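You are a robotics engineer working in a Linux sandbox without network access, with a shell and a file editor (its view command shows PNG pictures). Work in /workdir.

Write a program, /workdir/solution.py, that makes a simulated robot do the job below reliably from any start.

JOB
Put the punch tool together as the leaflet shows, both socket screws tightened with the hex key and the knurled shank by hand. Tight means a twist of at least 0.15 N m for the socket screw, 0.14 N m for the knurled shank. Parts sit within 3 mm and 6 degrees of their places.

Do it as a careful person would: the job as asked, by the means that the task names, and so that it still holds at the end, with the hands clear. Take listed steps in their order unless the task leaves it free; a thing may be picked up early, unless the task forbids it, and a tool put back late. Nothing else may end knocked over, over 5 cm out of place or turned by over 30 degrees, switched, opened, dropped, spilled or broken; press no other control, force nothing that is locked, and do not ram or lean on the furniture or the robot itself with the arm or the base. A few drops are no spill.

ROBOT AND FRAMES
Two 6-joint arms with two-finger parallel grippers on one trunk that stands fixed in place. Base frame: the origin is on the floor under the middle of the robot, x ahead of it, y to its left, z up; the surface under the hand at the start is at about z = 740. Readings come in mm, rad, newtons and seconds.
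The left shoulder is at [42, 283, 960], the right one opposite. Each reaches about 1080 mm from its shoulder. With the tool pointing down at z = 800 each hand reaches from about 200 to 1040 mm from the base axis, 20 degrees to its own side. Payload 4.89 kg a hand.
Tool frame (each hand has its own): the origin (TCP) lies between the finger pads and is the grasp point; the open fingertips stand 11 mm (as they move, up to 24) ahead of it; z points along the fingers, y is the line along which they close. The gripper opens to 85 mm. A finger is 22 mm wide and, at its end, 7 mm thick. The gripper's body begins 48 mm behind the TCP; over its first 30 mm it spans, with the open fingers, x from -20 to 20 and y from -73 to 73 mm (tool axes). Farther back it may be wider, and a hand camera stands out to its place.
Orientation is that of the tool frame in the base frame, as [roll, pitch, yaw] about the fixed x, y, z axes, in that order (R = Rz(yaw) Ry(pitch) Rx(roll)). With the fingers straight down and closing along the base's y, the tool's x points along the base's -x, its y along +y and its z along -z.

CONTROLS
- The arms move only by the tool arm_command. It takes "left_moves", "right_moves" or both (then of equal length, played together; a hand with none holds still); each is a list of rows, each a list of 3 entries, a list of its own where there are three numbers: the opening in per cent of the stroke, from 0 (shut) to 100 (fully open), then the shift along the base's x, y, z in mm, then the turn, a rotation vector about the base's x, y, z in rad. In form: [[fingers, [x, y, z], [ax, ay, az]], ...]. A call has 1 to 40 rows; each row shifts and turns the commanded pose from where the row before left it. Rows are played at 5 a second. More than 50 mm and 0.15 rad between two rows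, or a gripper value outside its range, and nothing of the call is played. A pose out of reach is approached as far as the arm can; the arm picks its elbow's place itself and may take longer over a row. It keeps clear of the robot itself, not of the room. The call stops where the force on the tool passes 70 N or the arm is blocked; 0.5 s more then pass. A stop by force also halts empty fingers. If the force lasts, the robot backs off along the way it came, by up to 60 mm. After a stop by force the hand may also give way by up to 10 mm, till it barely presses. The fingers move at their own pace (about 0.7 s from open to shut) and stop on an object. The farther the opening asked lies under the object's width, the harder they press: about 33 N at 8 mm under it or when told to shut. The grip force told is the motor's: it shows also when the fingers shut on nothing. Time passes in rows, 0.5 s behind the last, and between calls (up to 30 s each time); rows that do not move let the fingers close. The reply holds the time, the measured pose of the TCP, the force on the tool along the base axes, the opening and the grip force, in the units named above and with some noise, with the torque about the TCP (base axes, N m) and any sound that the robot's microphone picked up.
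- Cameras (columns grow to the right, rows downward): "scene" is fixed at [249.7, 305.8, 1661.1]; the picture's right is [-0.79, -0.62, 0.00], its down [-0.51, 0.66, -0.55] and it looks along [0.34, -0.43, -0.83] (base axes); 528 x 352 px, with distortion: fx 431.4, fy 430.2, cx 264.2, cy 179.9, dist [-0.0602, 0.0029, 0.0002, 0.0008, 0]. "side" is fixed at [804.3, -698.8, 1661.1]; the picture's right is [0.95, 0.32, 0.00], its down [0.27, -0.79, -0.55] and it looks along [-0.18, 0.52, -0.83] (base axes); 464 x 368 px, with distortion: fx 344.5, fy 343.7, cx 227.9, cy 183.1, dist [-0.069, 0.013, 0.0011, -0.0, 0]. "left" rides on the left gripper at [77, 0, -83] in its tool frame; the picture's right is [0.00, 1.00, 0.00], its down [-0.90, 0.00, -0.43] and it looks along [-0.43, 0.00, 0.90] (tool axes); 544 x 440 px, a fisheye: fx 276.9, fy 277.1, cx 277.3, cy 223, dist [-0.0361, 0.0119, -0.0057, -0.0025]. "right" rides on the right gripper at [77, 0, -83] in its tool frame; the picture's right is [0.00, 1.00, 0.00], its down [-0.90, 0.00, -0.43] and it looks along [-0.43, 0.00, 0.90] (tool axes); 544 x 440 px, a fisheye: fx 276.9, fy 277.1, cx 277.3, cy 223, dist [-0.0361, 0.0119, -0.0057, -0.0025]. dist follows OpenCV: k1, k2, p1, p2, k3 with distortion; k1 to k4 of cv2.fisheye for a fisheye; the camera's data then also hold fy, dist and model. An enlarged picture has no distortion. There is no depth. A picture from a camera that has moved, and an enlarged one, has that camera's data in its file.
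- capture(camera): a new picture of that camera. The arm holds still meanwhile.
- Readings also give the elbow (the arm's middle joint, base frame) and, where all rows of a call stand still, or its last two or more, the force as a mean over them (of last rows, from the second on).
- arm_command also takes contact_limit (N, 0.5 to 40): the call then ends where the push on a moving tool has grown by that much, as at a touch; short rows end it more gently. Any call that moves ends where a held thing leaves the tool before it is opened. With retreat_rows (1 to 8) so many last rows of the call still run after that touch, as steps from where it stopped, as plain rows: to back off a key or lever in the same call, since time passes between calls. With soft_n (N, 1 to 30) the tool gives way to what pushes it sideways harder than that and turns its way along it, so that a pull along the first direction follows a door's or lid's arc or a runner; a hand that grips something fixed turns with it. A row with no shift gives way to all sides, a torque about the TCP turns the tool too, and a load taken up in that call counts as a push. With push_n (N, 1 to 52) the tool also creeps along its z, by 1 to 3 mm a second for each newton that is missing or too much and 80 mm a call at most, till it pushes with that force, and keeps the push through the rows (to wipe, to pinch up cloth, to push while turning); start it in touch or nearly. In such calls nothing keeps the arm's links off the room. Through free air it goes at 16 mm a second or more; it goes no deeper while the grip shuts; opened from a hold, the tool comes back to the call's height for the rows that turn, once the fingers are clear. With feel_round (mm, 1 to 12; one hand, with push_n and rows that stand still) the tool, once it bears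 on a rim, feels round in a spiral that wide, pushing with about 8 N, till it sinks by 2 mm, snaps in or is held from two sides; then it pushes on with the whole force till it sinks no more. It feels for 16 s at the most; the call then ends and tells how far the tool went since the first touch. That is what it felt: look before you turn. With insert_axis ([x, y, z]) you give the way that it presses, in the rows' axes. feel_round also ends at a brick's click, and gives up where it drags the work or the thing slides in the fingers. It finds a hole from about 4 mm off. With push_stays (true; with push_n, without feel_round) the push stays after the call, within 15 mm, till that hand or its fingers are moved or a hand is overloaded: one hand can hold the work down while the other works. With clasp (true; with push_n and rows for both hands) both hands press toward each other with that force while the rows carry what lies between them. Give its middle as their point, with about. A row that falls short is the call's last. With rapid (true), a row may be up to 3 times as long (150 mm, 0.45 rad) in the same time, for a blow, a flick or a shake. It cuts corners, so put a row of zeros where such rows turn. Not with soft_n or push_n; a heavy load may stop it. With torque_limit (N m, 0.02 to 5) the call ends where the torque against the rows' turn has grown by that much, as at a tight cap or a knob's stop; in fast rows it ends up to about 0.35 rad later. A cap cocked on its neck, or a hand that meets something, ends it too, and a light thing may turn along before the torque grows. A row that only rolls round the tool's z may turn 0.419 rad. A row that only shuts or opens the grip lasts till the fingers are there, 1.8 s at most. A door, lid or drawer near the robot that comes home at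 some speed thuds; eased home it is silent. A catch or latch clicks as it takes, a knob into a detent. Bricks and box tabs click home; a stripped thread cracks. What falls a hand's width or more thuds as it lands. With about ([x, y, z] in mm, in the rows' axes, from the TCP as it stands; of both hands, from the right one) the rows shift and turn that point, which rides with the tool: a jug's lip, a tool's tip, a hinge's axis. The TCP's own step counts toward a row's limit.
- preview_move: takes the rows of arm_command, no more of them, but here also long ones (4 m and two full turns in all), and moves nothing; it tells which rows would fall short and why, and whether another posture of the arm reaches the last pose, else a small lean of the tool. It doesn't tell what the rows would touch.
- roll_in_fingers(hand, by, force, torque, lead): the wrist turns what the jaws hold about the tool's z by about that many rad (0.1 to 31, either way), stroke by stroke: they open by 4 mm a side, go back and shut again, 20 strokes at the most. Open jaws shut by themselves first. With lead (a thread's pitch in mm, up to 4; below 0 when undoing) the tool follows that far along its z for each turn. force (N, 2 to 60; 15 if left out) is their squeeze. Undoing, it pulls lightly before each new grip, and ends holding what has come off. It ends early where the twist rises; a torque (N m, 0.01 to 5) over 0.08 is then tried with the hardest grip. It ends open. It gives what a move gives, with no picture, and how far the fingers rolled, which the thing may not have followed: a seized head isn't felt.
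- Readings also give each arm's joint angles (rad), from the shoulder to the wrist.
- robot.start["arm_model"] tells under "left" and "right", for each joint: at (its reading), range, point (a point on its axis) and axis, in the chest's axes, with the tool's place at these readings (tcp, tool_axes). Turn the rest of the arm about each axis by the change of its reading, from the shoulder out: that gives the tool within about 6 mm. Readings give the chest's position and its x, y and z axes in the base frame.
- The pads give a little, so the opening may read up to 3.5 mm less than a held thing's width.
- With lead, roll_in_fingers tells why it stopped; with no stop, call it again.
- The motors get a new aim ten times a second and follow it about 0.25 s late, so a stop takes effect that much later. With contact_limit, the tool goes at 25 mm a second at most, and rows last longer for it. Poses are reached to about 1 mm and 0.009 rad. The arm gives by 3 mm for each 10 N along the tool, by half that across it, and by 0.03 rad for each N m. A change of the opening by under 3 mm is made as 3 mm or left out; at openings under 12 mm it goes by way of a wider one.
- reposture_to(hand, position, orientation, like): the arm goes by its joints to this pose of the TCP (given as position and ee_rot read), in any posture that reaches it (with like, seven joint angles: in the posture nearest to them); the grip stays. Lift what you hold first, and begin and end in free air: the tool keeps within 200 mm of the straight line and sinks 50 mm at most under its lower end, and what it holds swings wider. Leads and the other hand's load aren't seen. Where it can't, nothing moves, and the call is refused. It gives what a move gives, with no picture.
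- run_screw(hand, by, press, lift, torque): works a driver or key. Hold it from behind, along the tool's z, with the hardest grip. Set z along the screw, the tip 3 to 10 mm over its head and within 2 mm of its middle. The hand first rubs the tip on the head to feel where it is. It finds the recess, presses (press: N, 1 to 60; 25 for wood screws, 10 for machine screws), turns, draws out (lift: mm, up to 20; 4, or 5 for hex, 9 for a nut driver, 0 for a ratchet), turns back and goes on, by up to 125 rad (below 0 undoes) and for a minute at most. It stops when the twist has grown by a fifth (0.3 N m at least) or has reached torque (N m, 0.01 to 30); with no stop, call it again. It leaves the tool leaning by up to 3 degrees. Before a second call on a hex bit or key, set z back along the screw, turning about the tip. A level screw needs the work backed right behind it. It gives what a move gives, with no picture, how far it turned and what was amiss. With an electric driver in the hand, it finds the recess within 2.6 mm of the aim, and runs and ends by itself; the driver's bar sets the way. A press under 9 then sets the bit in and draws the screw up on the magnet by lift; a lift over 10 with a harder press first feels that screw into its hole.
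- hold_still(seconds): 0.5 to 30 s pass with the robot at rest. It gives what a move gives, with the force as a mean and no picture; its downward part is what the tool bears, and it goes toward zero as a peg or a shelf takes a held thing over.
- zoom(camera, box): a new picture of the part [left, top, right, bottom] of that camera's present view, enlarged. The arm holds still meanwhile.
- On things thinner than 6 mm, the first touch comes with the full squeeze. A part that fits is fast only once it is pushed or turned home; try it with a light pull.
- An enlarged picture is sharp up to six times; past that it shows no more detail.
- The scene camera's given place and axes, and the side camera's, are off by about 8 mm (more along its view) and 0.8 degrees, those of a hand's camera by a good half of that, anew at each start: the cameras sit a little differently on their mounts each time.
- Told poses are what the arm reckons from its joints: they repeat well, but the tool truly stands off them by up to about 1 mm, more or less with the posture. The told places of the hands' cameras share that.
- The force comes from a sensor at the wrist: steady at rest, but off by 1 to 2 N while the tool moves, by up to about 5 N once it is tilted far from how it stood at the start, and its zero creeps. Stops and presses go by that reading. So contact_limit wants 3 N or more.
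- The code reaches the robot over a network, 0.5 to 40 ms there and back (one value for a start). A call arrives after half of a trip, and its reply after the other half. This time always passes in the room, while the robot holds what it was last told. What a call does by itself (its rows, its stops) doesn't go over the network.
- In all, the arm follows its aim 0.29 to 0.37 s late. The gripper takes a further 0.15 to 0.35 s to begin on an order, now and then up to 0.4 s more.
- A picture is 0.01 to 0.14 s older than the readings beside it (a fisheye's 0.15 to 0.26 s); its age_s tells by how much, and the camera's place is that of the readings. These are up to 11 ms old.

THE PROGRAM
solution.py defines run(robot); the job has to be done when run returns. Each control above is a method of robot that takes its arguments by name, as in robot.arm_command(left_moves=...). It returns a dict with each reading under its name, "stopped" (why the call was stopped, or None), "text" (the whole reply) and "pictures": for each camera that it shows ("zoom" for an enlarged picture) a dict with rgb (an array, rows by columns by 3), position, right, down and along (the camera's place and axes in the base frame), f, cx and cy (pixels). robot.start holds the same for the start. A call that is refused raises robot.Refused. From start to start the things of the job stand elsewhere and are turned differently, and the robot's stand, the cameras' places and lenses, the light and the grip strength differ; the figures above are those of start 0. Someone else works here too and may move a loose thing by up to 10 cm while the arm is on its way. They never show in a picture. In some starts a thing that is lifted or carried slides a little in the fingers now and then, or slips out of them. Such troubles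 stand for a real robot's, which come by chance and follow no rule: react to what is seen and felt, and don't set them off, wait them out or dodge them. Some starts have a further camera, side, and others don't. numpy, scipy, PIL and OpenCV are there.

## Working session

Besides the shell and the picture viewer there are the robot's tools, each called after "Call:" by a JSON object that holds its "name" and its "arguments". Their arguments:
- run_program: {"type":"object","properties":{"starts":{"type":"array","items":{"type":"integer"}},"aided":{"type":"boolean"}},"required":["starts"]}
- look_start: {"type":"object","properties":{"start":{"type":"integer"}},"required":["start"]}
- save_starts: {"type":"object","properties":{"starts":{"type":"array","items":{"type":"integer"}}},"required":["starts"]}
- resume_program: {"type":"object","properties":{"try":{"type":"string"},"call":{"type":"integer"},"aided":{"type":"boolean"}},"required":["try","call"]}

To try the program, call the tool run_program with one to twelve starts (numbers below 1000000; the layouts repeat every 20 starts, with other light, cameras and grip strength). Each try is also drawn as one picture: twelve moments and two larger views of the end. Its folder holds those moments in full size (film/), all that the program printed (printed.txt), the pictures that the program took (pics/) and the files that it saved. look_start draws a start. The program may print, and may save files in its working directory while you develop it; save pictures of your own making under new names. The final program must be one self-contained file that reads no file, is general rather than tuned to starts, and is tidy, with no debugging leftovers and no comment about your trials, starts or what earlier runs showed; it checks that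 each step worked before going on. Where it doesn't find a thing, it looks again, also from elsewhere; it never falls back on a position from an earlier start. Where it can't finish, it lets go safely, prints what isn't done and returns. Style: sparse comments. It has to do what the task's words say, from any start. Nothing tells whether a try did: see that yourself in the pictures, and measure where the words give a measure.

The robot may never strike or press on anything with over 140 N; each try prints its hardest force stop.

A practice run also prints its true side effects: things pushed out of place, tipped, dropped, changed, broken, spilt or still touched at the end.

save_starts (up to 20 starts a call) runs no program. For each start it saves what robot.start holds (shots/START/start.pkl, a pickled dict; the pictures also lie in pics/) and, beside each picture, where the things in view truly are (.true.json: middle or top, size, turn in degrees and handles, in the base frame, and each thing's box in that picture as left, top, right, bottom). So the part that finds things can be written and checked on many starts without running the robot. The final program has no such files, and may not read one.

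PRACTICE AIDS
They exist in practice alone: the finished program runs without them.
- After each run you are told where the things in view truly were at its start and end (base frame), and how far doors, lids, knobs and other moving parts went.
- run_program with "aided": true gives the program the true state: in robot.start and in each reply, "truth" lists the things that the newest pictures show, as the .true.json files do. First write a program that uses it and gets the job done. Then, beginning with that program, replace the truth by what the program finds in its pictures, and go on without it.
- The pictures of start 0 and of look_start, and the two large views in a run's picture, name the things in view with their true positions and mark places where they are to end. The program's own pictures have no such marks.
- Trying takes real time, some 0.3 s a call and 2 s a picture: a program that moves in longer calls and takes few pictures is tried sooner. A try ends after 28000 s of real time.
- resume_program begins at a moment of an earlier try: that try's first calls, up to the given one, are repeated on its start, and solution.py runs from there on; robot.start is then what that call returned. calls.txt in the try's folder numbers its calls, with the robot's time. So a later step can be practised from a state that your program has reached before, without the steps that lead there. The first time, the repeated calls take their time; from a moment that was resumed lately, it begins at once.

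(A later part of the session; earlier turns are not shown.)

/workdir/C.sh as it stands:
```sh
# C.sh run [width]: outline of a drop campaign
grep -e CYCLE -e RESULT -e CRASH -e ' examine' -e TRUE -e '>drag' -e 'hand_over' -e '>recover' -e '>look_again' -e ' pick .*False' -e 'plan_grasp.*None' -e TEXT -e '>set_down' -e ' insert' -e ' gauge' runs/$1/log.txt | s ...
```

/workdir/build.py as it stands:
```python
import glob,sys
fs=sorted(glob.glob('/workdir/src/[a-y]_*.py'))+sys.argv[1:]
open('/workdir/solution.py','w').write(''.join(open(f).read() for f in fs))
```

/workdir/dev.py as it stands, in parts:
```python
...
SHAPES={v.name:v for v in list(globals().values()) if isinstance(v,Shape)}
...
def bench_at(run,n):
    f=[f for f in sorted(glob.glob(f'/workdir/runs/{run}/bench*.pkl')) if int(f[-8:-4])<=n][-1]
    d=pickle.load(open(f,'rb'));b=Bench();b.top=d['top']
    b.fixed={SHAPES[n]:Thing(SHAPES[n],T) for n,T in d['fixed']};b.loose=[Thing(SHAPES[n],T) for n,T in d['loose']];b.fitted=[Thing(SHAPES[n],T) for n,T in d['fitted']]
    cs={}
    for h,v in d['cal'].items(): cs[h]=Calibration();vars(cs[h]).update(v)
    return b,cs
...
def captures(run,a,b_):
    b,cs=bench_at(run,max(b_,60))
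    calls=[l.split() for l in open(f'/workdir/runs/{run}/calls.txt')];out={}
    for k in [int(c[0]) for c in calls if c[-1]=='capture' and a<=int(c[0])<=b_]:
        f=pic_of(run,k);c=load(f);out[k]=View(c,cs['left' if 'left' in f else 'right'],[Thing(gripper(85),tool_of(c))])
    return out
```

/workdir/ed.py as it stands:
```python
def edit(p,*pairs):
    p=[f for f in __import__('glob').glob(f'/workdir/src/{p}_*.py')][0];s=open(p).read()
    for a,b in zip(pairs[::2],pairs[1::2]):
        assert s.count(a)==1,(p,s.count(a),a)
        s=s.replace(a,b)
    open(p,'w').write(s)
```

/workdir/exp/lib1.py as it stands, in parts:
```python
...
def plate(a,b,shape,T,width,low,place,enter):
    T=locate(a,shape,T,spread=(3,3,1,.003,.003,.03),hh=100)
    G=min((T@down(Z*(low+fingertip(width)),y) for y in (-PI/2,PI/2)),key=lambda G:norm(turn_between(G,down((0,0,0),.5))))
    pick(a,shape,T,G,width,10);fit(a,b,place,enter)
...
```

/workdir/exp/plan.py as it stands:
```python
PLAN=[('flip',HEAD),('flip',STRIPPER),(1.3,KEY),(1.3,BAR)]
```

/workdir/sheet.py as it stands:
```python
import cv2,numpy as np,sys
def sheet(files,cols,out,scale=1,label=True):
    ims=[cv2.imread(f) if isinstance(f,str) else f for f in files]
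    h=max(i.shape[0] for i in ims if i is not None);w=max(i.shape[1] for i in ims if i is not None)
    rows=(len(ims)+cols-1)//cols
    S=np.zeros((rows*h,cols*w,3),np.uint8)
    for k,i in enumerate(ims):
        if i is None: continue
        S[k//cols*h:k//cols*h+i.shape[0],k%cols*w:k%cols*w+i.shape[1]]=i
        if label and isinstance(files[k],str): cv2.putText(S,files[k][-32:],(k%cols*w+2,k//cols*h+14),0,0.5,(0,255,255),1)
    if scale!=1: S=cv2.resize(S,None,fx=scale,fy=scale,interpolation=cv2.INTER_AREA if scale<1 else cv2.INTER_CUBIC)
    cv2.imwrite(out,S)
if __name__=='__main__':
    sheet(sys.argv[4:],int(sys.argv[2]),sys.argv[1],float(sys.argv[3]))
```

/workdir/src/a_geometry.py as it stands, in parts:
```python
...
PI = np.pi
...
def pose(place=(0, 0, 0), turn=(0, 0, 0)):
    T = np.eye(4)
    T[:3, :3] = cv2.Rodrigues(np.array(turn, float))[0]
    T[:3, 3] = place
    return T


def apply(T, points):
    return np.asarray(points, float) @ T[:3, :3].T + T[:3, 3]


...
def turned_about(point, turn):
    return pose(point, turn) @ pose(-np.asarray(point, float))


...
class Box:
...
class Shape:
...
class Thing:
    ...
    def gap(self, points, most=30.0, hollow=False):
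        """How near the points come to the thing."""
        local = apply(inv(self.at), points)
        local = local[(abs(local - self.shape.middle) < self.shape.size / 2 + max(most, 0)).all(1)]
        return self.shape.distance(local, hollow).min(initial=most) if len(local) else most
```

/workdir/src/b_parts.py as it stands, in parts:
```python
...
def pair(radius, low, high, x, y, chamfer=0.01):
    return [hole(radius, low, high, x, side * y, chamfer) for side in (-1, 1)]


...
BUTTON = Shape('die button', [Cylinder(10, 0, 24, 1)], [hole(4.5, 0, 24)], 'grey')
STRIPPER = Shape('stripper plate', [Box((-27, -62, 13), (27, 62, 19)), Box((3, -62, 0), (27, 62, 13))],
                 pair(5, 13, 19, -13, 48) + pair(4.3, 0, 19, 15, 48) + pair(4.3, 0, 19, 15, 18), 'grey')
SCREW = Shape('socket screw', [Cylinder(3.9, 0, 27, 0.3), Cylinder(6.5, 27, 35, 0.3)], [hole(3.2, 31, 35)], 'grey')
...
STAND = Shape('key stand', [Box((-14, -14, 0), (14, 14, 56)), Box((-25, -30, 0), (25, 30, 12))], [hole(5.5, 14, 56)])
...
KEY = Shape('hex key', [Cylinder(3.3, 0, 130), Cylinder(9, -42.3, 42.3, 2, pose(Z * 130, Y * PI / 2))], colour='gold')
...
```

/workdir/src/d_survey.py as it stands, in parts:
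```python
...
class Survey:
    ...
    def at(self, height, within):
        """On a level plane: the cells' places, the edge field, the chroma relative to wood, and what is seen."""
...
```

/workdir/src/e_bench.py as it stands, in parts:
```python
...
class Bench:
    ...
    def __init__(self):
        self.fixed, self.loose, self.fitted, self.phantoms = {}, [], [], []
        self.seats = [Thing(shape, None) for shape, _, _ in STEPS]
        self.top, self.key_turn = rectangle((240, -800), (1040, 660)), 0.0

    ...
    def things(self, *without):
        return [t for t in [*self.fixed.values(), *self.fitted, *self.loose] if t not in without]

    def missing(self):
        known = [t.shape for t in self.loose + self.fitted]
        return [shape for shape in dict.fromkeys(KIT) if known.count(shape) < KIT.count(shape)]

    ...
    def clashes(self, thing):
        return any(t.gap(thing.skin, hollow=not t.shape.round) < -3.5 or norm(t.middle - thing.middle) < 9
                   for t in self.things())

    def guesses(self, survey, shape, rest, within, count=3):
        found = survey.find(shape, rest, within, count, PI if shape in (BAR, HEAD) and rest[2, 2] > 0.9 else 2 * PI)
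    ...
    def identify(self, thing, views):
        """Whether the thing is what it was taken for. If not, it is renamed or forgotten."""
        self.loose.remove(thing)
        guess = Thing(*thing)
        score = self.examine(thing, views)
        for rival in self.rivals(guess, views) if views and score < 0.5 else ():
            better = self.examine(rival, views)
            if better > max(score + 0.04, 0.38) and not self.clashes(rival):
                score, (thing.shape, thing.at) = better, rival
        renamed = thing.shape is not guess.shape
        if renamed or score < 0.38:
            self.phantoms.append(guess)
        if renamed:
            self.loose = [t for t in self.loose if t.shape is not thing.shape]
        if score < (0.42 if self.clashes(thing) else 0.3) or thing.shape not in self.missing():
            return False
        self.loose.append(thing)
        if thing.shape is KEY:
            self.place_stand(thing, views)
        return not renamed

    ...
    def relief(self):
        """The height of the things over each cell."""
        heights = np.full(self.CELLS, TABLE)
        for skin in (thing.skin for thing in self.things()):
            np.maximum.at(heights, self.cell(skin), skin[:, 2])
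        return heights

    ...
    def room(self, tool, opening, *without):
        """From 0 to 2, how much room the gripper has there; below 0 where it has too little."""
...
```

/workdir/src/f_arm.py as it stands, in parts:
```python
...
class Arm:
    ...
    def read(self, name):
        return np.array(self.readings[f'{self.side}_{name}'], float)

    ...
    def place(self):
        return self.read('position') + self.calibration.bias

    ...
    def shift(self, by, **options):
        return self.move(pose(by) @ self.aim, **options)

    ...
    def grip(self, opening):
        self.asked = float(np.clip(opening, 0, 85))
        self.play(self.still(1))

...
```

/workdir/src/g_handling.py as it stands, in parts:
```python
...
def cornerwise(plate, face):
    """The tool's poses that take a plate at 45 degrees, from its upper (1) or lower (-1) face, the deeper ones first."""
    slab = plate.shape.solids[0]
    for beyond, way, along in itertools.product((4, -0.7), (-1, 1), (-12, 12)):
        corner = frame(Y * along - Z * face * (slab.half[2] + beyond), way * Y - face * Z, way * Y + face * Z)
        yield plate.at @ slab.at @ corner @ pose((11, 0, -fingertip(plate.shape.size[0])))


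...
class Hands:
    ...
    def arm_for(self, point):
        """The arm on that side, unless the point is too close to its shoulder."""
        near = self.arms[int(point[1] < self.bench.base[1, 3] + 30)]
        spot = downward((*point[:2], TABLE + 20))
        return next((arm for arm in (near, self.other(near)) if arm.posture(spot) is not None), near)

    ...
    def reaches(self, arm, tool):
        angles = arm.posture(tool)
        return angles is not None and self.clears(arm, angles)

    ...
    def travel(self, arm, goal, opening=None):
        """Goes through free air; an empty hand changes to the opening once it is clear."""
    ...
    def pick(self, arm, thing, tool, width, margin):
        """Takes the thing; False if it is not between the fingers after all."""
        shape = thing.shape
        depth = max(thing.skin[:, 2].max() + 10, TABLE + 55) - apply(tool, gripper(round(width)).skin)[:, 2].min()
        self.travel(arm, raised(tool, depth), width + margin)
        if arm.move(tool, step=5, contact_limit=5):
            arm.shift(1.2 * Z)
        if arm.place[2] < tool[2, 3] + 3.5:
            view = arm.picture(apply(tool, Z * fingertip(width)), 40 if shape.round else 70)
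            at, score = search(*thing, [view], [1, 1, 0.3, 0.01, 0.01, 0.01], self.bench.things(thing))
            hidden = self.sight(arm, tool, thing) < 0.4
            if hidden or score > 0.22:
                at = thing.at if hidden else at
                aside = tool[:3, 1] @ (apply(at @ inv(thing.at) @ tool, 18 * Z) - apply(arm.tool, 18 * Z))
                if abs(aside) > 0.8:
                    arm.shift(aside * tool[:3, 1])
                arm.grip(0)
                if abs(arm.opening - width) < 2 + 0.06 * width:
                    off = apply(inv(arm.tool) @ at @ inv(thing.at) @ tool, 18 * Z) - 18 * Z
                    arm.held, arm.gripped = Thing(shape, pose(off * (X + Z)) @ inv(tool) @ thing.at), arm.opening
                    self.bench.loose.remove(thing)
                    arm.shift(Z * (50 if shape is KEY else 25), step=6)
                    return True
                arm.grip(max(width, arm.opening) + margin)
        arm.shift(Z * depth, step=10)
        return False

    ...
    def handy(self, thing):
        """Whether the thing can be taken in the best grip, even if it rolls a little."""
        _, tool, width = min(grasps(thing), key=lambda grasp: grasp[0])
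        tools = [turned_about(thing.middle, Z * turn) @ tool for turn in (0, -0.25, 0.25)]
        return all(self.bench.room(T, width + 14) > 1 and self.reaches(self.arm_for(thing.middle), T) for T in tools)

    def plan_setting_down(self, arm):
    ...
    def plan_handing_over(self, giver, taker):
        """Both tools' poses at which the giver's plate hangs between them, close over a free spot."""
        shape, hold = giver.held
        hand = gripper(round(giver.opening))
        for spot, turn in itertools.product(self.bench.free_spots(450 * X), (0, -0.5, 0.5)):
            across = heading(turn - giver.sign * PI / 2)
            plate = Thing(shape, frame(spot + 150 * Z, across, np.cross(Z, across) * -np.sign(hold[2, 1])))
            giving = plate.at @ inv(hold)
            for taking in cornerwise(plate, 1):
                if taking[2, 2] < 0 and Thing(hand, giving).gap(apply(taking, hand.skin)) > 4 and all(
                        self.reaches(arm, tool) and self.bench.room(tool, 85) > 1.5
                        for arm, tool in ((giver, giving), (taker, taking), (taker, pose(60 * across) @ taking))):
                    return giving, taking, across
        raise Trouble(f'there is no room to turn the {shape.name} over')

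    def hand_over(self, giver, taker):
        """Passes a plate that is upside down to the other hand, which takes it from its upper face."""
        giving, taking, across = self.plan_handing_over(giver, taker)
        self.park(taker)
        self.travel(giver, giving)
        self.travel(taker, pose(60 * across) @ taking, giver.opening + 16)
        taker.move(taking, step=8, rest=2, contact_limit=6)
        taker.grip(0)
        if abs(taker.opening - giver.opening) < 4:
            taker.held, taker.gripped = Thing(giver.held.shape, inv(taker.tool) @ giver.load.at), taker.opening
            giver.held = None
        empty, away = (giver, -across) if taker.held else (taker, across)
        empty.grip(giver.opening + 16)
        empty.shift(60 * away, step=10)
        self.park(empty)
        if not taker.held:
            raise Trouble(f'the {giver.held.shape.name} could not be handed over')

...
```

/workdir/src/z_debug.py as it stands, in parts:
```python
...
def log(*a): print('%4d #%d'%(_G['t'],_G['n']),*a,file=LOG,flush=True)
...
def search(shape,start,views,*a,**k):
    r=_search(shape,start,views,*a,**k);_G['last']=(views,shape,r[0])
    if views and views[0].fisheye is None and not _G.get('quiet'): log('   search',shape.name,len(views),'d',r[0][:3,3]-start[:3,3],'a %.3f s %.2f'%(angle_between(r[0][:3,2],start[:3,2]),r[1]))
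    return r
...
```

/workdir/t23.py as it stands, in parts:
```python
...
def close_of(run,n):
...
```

View /tmp/a.png

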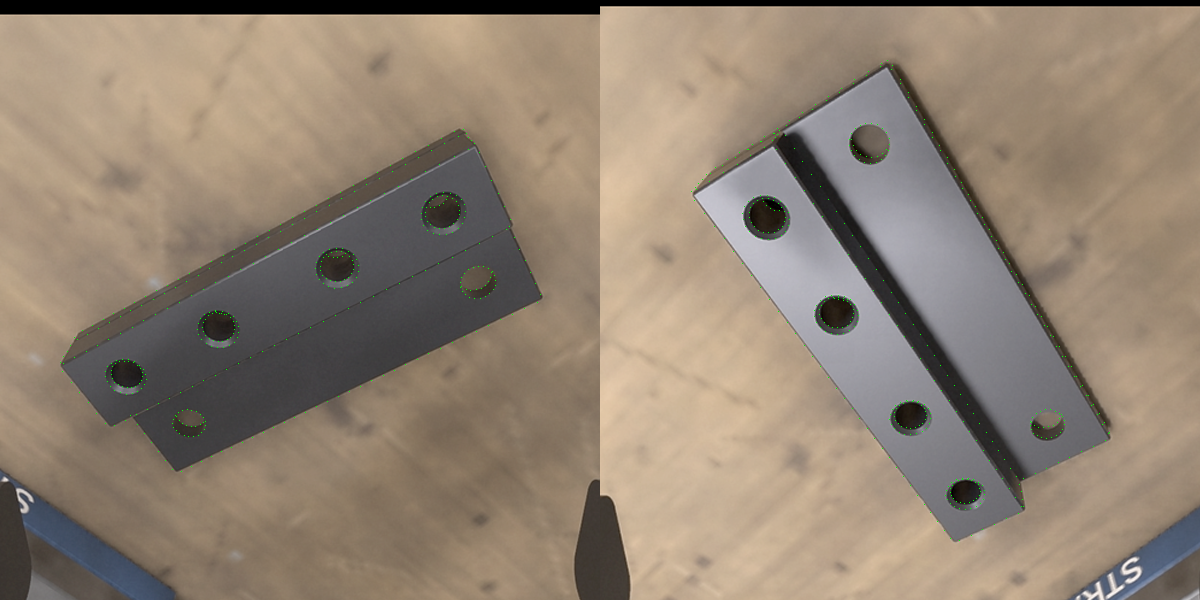

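```bash
cd /workdir && cat > /tmp/c.py <<'E'
exec(open('/workdir/t23.py').read().split("if __name__")[0])
def make(a,h,r1,r2,c,x1,x2): return Shape('s',[Box((-27,-62,h),(27,62,19)),Box((a,-62,0),(27,62,h))],pair(r1,h,19,-x1,48)+pair(r2,0,19,x2,48,c)+pair(r2,0,19,x2,18,c))
S1=make(3.3,13.2,5,4.3,1.2,13,15)
S2=Shape('s',[Box((-27,-62,13),(27,62,19)),Box((3.3,-62,0),(27,62,19))],pair(5,13,19,-13,48)+[h for y in (18,48) for h in pair(4.3,1.2,19,15,y)+pair(4.3,0,2.4,15,y,1.2)])
for run,n in (('025_start103',130),('025_start103',336),('025_start103',165),('025_start103',185),('025_start103',264)):
    b,vs=close_of(run,n)
    t=[t for t in b.loose if t.shape is STRIPPER][0]
    for S in (STRIPPER,S1,S2):
        out=[]
        for F in (pose(),turned_about(S.middle,PI*X)):
            T,s=max((search(S,t.at@F@pose(turn=Z*k),vs,[2,2,2,.02,.03,.02],(),t.axes) for k in (0,PI)),key=lambda f:f[1]);out.append('%+d z%.1f %.2f'%(round(T[2,2]),T[2,3],s))
        print(n,out)
E
python3 /tmp/c.py
```

```text
130 ['+1 z739.5 0.59', '-1 z758.9 0.33']
130 ['+1 z739.6 0.49', '-1 z759.8 0.33']
130 ['+1 z739.4 0.56', '-1 z760.2 0.45']
336 ['+1 z740.6 0.04', '-1 z758.8 0.09']
336 ['+1 z739.0 0.06', '-1 z759.2 0.08']
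336 ['+1 z738.9 0.08', '-1 z759.4 0.07']
165 ['-1 z757.7 0.47', '+1 z739.0 0.36']
165 ['-1 z758.7 0.56', '+1 z739.9 0.44']
165 ['-1 z758.7 0.61', '+1 z738.7 0.42']
185 ['+1 z739.0 0.37', '-1 z757.7 0.44']
185 ['+1 z739.9 0.45', '-1 z758.5 0.53']
185 ['+1 z738.7 0.42', '-1 z758.5 0.56']
264 ['+1 z738.1 0.45', '-1 z757.8 0.47']
264 ['+1 z739.9 0.46', '-1 z758.5 0.54']
264 ['+1 z738.7 0.42', '-1 z758.6 0.58']
```

```bash
cd /workdir && python3 - <<'E'
from ed import edit
edit('b','''Box((3, -62, 0), (27, 62, 13))],
                 pair(5, 13, 19, -13, 48) + pair(4.3, 0, 19, 15, 48) + pair(4.3, 0, 19, 15, 18), 'grey')''','''Box((3.3, -62, 0), (27, 62, 13))],
                 pair(5, 13, 19, -13, 48) + pair(4.3, 1.2, 19, 15, 48) + pair(4.3, 0, 2.4, 15, 48, 1.2)
                 + pair(4.3, 1.2, 19, 15, 18) + pair(4.3, 0, 2.4, 15, 18, 1.2), 'grey')''')
edit('e','''        self.fixed, self.loose, self.fitted, self.phantoms = {}, [], [], []
''','''        self.fixed, self.loose, self.fitted = {}, [], []
        self.phantoms, self.forgotten = [], []
''','''    def missing(self):''','''    def forget(self, thing):
        """Marks a loose part as missing; the arms still keep over its place."""
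        self.loose.remove(thing)
        self.forgotten.append(thing)

    def missing(self):''','''                   for t in self.things())

    def guesses''','''                   for t in self.things() if (t.shape, thing.shape) != (STAND, KEY))

    def guesses''','''        self.loose.remove(thing)
        guess = Thing''','''        self.forget(thing)
        guess = Thing''','for thing in self.things()):\n            np.maximum.at','for thing in self.things() + self.forgotten):\n            np.maximum.at')
edit('g','''                    self.bench.loose.remove(thing)
                    arm.shift(Z * (50''','''                    self.bench.loose.remove(thing)
                    self.bench.forgotten.clear()
                    arm.shift(Z * (50''','''                bench.loose.remove(thing)
                effort = 0''','''                bench.forget(thing)
                effort = 0''','itertools.product((4, -0.7), (-1, 1), (-12, 12))','itertools.product((4, 0, -1.5), (-1, 1), (-12, 12))',
'''        return all(self.bench.room(T, width + 14) > 1 and self.reaches(self.arm_for(thing.middle), T) for T in tools)
''','''        arm, clear = self.arm_for(thing.middle), self.bench.gap(thing.skin) > 15
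        return clear and all(self.bench.room(T, width + 14) > 1 and self.reaches(arm, T) for T in tools)
''','''            giving = plate.at @ inv(hold)
            for taking in cornerwise(plate, 1):
                if taking[2, 2] < 0 and Thing(hand, giving).gap(apply(taking, hand.skin)) > 4 and all(
                        self.reaches(arm, tool) and self.bench.room(tool, 85) > 1.5
                        for arm, tool in ((giver, giving), (taker, taking), (taker, pose(60 * across) @ taking))):
                    return giving, taking, across
''','''            giving, away = plate.at @ inv(hold), 60 * across
            for taking in (tool for tool in cornerwise(plate, 1) if tool[2, 2] < 0):
                poses = (giver, giving), (giver, pose(-away) @ giving), (taker, taking), (taker, pose(away) @ taking)
                apart = Thing(hand, giving).gap(apply(taking, hand.skin)) > 4
                if apart and all(self.reaches(arm, tool) and self.bench.room(tool, 85) > 1.8 for arm, tool in poses):
                    return giving, taking, away
''','giving, taking, across = self.plan','giving, taking, away = self.plan','self.travel(taker, pose(60 * across) @ taking','self.travel(taker, pose(away) @ taking',
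'''        empty, away = (giver, -across) if taker.held else (taker, across)
        empty.grip(giver.opening + 16)
        empty.shift(60 * away, step=10)
''','''        empty = giver if taker.held else taker
        empty.grip(giver.opening + 16)
        empty.shift(-away if taker.held else away, step=10)
''')
E
python3 /tmp/c.py | awk 'NR%3==1'
echo "PLAN=[(1.2,HEAD)]*4+[(1.3,STRIPPER)]*3+[(0.8,KEY)]*3+[(1.2,BAR)]*3" > exp/plan.py; python3 build.py src/z_debug.py exp/camp.py exp/plan.py
```

```text
130 ['+1 z739.5 0.59', '-1 z760.2 0.43']
336 ['+1 z740.1 0.04', '-1 z759.8 0.08']
165 ['-1 z758.7 0.58', '+1 z738.7 0.38']
185 ['+1 z738.7 0.39', '-1 z758.6 0.55']
264 ['+1 z738.5 0.43', '-1 z758.6 0.57']
```

Call:
{"name": "run_program", "arguments": {"starts": [103,104,115,117], "aided": true}}

```text
start 103: the program ran to its end; ended at 2185 s after 1020 calls; force stops 0; side effects: pt bar was dropped, not set down; pt stripper was dropped, not set down; picture: runs/026_start103/film.png
truly, at the start (base frame, mm): stripper plate middle [485.0, -54.0, 749.0], turned 118.0 degrees; punch bar middle [702.0, -381.0, 766.0], turned -87.0 degrees; head plate middle [762.0, -380.0, 769.0], turned -90.0 degrees; guide pillar middle [715.0, 240.0, 809.0], turned -90.0 degrees; dowel pin middle [665.0, 240.0, 773.0], turned -90.0 degrees; die button middle [507.0, -399.0, 752.0], turned -174.0 degrees; die spring middle [441.0, -321.0, 760.0], turned -25.0 degrees; guide bush middle [416.0, -432.0, 752.0], turned 86.0 degrees; round punch middle [750.0, 158.0, 765.0], turned -117.0 degrees; guide pillar middle [715.0, 190.0, 809.0], turned -90.0 degrees; dowel pin middle [665.0, 190.0, 773.0], turned -90.0 degrees; die button middle [419.0, -206.0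, 752.0], turned -101.0 degrees; die spring middle [751.0, -138.0, 760.0], turned 77.0 degrees; guide bush middle [595.0, -510.0, 752.0], turned 140.0 degrees; round punch middle [732.0, 24.0, 765.0], turned -170.0 degrees; socket screw middle [717.0, 91.0, 772.0], turned -138.0 degrees
truly, at the end (base frame, mm): stripper plate middle [455.0, -16.0, 749.0], turned 105.0 degrees; punch bar middle [496.0, -565.0, 746.0], turned -105.0 degrees; head plate middle [748.0, -395.0, 769.0], turned -96.0 degrees; guide pillar middle [715.0, 240.0, 809.0], turned -90.0 degrees; dowel pin middle [665.0, 240.0, 773.0], turned -90.0 degrees; die button middle [507.0, -399.0, 752.0], turned -174.0 degrees; die spring middle [441.0, -321.0, 760.0], turned -25.0 degrees; guide bush middle [416.0, -432.0, 752.0], turned 86.0 degrees; round punch middle [750.0, 158.0, 765.0], turned -117.0 degrees; guide pillar middle [715.0, 190.0, 809.0], turned -90.0 degrees; dowel pin middle [665.0, 190.0, 773.0], turned -90.0 degrees; die button middle [419.0, -206.0, 752.0], turned -101.0 degrees; die spring middle [751.0, -138.0, 760.0], turned 77.0 degrees; guide bush middle [595.0, -510.0, 752.0], turned 140.0 degrees; round punch middle [732.0, 24.0, 765.0], turned -170.0 degrees; socket screw middle [717.0, 91.0, 772.0], turned -138.0 degrees

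start 104: the program ran to its end; ended at 4158 s after 1609 calls; force stops 1, the hardest at 72 N; side effects: pt stripper was dropped, not set down; pt head was dropped, not set down; pt bar was dropped, not set down; picture: runs/026_start104/film.png
truly, at the start (base frame, mm): stripper plate middle [449.0, 129.0, 749.0], turned -83.0 degrees; punch bar middle [648.0, -280.0, 766.0], turned -90.0 degrees; head plate middle [712.0, -280.0, 769.0], turned -90.0 degrees; guide pillar middle [665.0, 340.0, 809.0], turned -90.0 degrees; dowel pin middle [615.0, 340.0, 773.0], turned -90.0 degrees; die button middle [750.0, 88.0, 752.0], turned 140.0 degrees; die spring middle [739.0, -39.0, 760.0], turned -138.0 degrees; guide bush middle [390.0, -304.0, 752.0], turned -163.0 degrees; round punch middle [774.0, 225.0, 765.0], turned 125.0 degrees; guide pillar middle [665.0, 290.0, 809.0], turned -90.0 degrees; dowel pin middle [615.0, 290.0, 773.0], turned -90.0 degrees; die button middle [381.0, 23.0, 752.0], turned -28.0 degrees; die spring middle [564.0, -313.0, 760.0], turned -130.0 degrees; guide bush middle [680.0, -105.0, 752.0], turned 150.0 degrees; round punch middle [764.0, 130.0, 765.0], turned 42.0 degrees; socket screw middle [744.0, 211.0, 745.0], turned -2.0 degrees
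truly, at the end (base frame, mm): stripper plate middle [505.0, 124.0, 766.0], turned -108.0 degrees; punch bar middle [582.0, -349.0, 746.0], turned -91.0 degrees; head plate middle [960.0, -359.0, 750.0], turned -121.0 degrees; guide pillar middle [665.0, 340.0, 809.0], turned -90.0 degrees; dowel pin middle [614.0, 340.0, 773.0], turned -87.0 degrees; die button middle [750.0, 88.0, 752.0], turned 140.0 degrees; die spring middle [737.0, -38.0, 760.0], turned -135.0 degrees; guide bush middle [390.0, -304.0, 752.0], turned -163.0 degrees; round punch middle [774.0, 225.0, 765.0], turned 125.0 degrees; guide pillar middle [665.0, 290.0, 809.0], turned -90.0 degrees; dowel pin middle [615.0, 290.0, 773.0], turned -90.0 degrees; die button middle [381.0, 23.0, 752.0], turned -28.0 degrees; die spring middle [555.0, -313.0, 760.0], turned -127.0 degrees; guide bush middle [680.0, -105.0, 752.0], turned 150.0 degrees; round punch middle [764.0, 130.0, 765.0], turned 42.0 degrees; socket screw middle [744.0, 211.0, 745.0], turned -2.0 degrees
Trying again: the right arm does not get to [ 899. -258.  959.].

start 115: the program ran to its end; ended at 2310 s after 944 calls; force stops 0; side effects: pt head was dropped, not set down; pt bar was dropped, not set down; pt stripper was dropped, not set down; picture: runs/026_start115/film.png
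truly, at the start (base frame, mm): stripper plate middle [332.0, -80.0, 749.0], turned -21.0 degrees; punch bar middle [648.0, -430.0, 766.0], turned -90.0 degrees; head plate middle [712.0, -430.0, 769.0], turned -90.0 degrees; guide pillar middle [665.0, 190.0, 809.0], turned -90.0 degrees; dowel pin middle [615.0, 190.0, 773.0], turned -90.0 degrees; die button middle [506.0, -449.0, 752.0], turned -117.0 degrees; die spring middle [667.0, -125.0, 760.0], turned 177.0 degrees; guide bush middle [877.0, -390.0, 752.0], turned -42.0 degrees; round punch middle [741.0, 68.0, 765.0], turned -91.0 degrees; guide pillar middle [665.0, 140.0, 809.0], turned -90.0 degrees; dowel pin middle [615.0, 140.0, 773.0], turned -90.0 degrees; die button middle [705.0, -210.0, 752.0], turned -64.0 degrees; die spring middle [528.0, -500.0, 760.0], turned -78.0 degrees; guide bush middle [416.0, -561.0, 752.0], turned 103.0 degrees; round punch middle [698.0, -41.0, 765.0], turned -143.0 degrees; socket screw middle [615.0, 90.0, 771.0], turned -90.0 degrees
truly, at the end (base frame, mm): stripper plate middle [485.0, 56.0, 749.0], turned -45.0 degrees; punch bar middle [514.0, -626.0, 746.0], turned 45.0 degrees; head plate middle [791.0, -83.0, 750.0], turned -94.0 degrees; guide pillar middle [665.0, 190.0, 809.0], turned -90.0 degrees; dowel pin middle [616.0, 189.0, 773.0], turned -98.0 degrees; die button middle [506.0, -449.0, 752.0], turned -117.0 degrees; die spring middle [667.0, -125.0, 760.0], turned 177.0 degrees; guide bush middle [877.0, -390.0, 752.0], turned -42.0 degrees; round punch middle [741.0, 68.0, 765.0], turned -91.0 degrees; guide pillar middle [665.0, 140.0, 809.0], turned -90.0 degrees; dowel pin middle [614.0, 140.0, 773.0], turned -79.0 degrees; die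 button middle [703.0, -208.0, 752.0], turned -63.0 degrees; die spring middle [528.0, -500.0, 760.0], turned -78.0 degrees; guide bush middle [416.0, -561.0, 752.0], turned 103.0 degrees; round punch middle [723.0, 51.0, 746.0], turned 110.0 degrees; socket screw middle [615.0, 90.0, 771.0], turned -90.0 degrees

start 117: the program ran to its end; ended at 2027 s after 886 calls; force stops 0; side effects: none; picture: runs/026_start117/film.png
truly, at the start (base frame, mm): stripper plate middle [417.0, 11.0, 749.0], turned 67.0 degrees; punch bar middle [657.0, -379.0, 766.0], turned -86.0 degrees; head plate middle [712.0, -380.0, 769.0], turned -90.0 degrees; guide pillar middle [665.0, 240.0, 809.0], turned -90.0 degrees; dowel pin middle [615.0, 240.0, 773.0], turned -90.0 degrees; die button middle [466.0, -521.0, 752.0], turned 0.0 degrees; die spring middle [644.0, -223.0, 760.0], turned 147.0 degrees; guide bush middle [472.0, -380.0, 752.0], turned -136.0 degrees; round punch middle [734.0, 184.0, 765.0], turned 2.0 degrees; guide pillar middle [665.0, 190.0, 809.0], turned -90.0 degrees; dowel pin middle [615.0, 190.0, 773.0], turned -90.0 degrees; die button middle [394.0, -101.0, 752.0], turned -72.0 degrees; die spring middle [641.0, -46.0, 760.0], turned 133.0 degrees; guide bush middle [457.0, -126.0, 752.0], turned -47.0 degrees; round punch middle [695.0, 68.0, 765.0], turned -137.0 degrees; socket screw middle [584.0, 141.0, 745.0], turned -4.0 degrees
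truly, at the end (base frame, mm): stripper plate middle [456.0, 83.0, 749.0], turned 105.0 degrees; punch bar middle [505.0, -633.0, 746.0], turned 45.0 degrees; head plate middle [956.0, -333.0, 750.0], turned -78.0 degrees; guide pillar middle [665.0, 240.0, 809.0], turned -90.0 degrees; dowel pin middle [615.0, 240.0, 773.0], turned -90.0 degrees; die button middle [466.0, -521.0, 752.0], turned 0.0 degrees; die spring middle [644.0, -223.0, 760.0], turned 147.0 degrees; guide bush middle [472.0, -380.0, 752.0], turned -136.0 degrees; round punch middle [734.0, 184.0, 765.0], turned 2.0 degrees; guide pillar middle [665.0, 190.0, 809.0], turned -90.0 degrees; dowel pin middle [615.0, 190.0, 773.0], turned -90.0 degrees; die button middle [394.0, -101.0, 752.0], turned -72.0 degrees; die spring middle [641.0, -46.0, 760.0], turned 133.0 degrees; guide bush middle [457.0, -126.0, 752.0], turned -47.0 degrees; round punch middle [695.0, 68.0, 765.0], turned -137.0 degrees; socket screw middle [584.0, 141.0, 745.0], turned -4.0 degrees
```

```bash
cd /workdir; for r in 103 104 115 117; do echo $r; grep -h -e RESULT -e CRASH runs/026_start$r/log.txt | cut -c6-150 | sed 's/RESULT//; s/ plate//; s/\.0//g'; done
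```

```text
103
#162  0 1.2 head FAILED not found [([741, -393, 776], -98, 13)]
#226  1 1.2 head FAILED not found [([741, -393, 776], -98, 13)]
#290  2 1.2 head FAILED not found [([741, -393, 776], -98, 13)]
#354  3 1.2 head FAILED not found [([741, -393, 776], -98, 13)]
#414  4 1.3 stripper ok after 45 [([509, -13, 774], 113, 0)]
#489  5 1.3 stripper ok after 72 [([455, -14, 775], -165, 0)]
#537  6 1.3 stripper ok after 45 [([461, -11, 774], -173, 0)]
#627  7 0.8 hex key ok after 71 []
#700  8 0.8 hex key ok after 70 []
#811  9 0.8 hex key ok after 108 []
#934  10 1.2 punch bar ok after 19 [([636, -315, 771], -103, 180)]
#994  11 1.2 punch bar ok after 57 [([632, -329, 771], -115, 180)]
#1016  12 1.2 punch bar ok after 19 [([633, -339, 771], -112, 180)]
104
#138  0 1.2 head ok after 78 [([816, -291, 774], -59, 0)]
#356  1 1.2 head FAILED no head plate could be found and taken [([850, -236, 750], -152, 180)]
#476  2 1.2 head FAILED no head plate could be found and taken [([850, -236, 750], -152, 180)]
#596  3 1.2 head FAILED no head plate could be found and taken [([850, -236, 750], -152, 180)]
#816  4 1.3 stripper FAILED not found [([505, 124, 766], -108, 136)]
#987  5 1.3 stripper FAILED not found [([505, 124, 766], -108, 136)]
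#1057  6 1.3 stripper FAILED not found [([505, 124, 766], -108, 136)]
#1142  7 0.8 hex key ok after 71 []
#1191  8 0.8 hex key ok after 46 []
#1239  9 0.8 hex key ok after 45 []
#1402  10 1.2 punch bar ok after 133 [([605, -412, 771], -84, 180)]
#1545  11 1.2 punch bar FAILED not found [([582, -349, 746], -91, 180)]
#1609  12 1.2 punch bar FAILED not found [([582, -349, 746], -91, 180)]
115
#248  0 1.2 head FAILED no head plate could be found and taken [([746, -234, 749], -82, 0)]
#309  1 1.2 head ok after 38 [([735, -154, 775], -78, 0)]
#395  2 1.2 head FAILED not found [([791, -83, 750], -94, 135)]
#447  3 1.2 head FAILED not found [([791, -83, 750], -94, 135)]
#533  4 1.3 stripper ok after 73 [([485, 56, 774], -15, 0)]
#555  5 1.3 stripper ok after 19 [([484, 34, 774], -4, 0)]
#605  6 1.3 stripper ok after 47 [([485, 57, 775], -15, 0)]
#716  7 0.8 hex key ok after 92 []
#780  8 0.8 hex key ok after 61 []
#829  9 0.8 hex key ok after 46 []
#877  10 1.2 punch bar ok after 19 [([653, -433, 791], -101, 0)]
#918  11 1.2 punch bar ok after 38 [([584, -415, 771], -91, 0)]
#940  12 1.2 punch bar ok after 19 [([584, -382, 771], -89, 0)]
117
#206  0 1.2 head FAILED not found [([956, -333, 750], -78, 135)]
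#236  1 1.2 head FAILED not found [([956, -333, 750], -78, 135)]
#286  2 1.2 head FAILED not found [([956, -333, 750], -78, 135)]
#335  3 1.2 head FAILED not found [([956, -333, 750], -78, 135)]
#394  4 1.3 stripper ok after 45 [([430, 36, 774], 80, 0)]
#442  5 1.3 stripper ok after 45 [([451, 118, 775], 55, 0)]
#518  6 1.3 stripper ok after 73 [([453, 85, 775], -165, 0)]
#601  7 0.8 hex key FAILED not found []
#665  8 0.8 hex key FAILED not found []
#729  9 0.8 hex key FAILED not found []
#787  10 1.2 punch bar ok after 44 [([624, -376, 784], -54, 9)]
#834  11 1.2 punch bar ok after 44 [([632, -501, 771], -36, 0)]
#882  12 1.2 punch bar ok after 45 [([640, -498, 771], -25, 0)]
```

```bash
cd /workdir && cat > t25.py <<'E'
# replay the look_again searches for large things in campaign runs
exec(open('/workdir/dev.py').read())
import re
cv2.setNumThreads(1)
def episodes(run):
    L=open(f'runs/{run}/log.txt').read().split('\n');out=[];shape=None
    for i,l in enumerate(L):
        if 'CYCLE' in l: shape=SHAPES[' '.join(l.split()[5:])]
        if '>look_again 0' in l:
            n=int(l.split()[1][1:]);m=next(x for x in L[i:] if 'spotted' in x)
            out.append((n,int(m.split()[1][1:]),shape,shape.name not in m.split('missing')[1]))
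    return out
def setting(run,n,m,shape):
    b,_=bench_at(run,m);b.loose=[t for t in b.loose if t.shape is not shape]
    vs=list(captures(run,n,min(m,n+12)).values())[:4]
    return b,vs
if __name__=='__main__':
    for r in (103,104,115,117):
        print(r,' '.join('%d%s%s'%(n,s.name[:3],'' if ok else '!') for n,m,s,ok in episodes(f'026_start{r}')))
E
python3 t25.py
```

```text
103 61hea! 98hea! 162hea! 226hea! 290hea! 369str 417str 492str 556hex 630hex 703hex 767hex 839pun 857pun 875pun 893pun 915pun 937pun 954pun 973pun 997pun
104 60hea 77hea 96hea 116hea 141hea 158hea 177hea 193hea 208hea 218hea 238hea 258hea 272hea 284hea 296hea 308hea 320hea 332hea 344hea 356hea 368hea 380hea 392hea 404hea 416hea 428hea 440hea 452hea 464hea 476hea 488hea 500hea 512hea 524hea 536hea 548hea 560hea 572hea 584hea 610str 652str! 727str 746str 765str 816str 829str 848str 863str 883str 936str 952str 987str 1000str! 1071hex 1145hex 1194hex 1269pun 1286pun 1305pun 1324pun 1343pun 1362pun 1381pun 1405pun! 1479pun! 1545pun!
115 60hea 77hea 96hea 115hea 134hea 153hea 172hea 191hea 210hea 229hea 248hea 271hea 288hea 312hea 330hea 348hea 364hea 395hea 460str 536str 558str 624hex! 667hex 719hex 783hex 858pun 880pun 897pun 921pun
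117 60hea 77hea 95hea 113hea 131hea 149hea! 206hea 236hea 286hea! 349str 397str 445str! 537hex! 601hex! 665hex! 743pun 790pun 837pun
```

```bash
cd /workdir && ls && wc -l src/*.py
```

```text
C.sh
L.sh
R.sh
anchors.py
b9.sh
build.py
cal0.py
dev.py
digest.py
ed.py
exp
explib.py
leaflet.png
lg.sh
log.txt
lowers.py
mount3.pkl
pics
presses.py
runs
sheet.py
shots
solution.py
src
src_bak_022
src_bak_024
start0
strokes.py
t1.py
t10.py
t11.py
t12.py
t13.py
t14.py
t15.py
t16.py
t17.py
t18.py
t19.py
t2.py
t20.py
t21.py
t22.py
t23.py
t24.py
t25.py
t3.py
t4.py
t5.py
t6.py
t7.py
t8.py
t9.py
   236 src/a_geometry.py
    75 src/b_parts.py
   282 src/c_vision.py
   106 src/d_survey.py
   266 src/e_bench.py
   214 src/f_arm.py
   441 src/g_handling.py
   324 src/h_job.py
   108 src/z_debug.py
  2052 total
```

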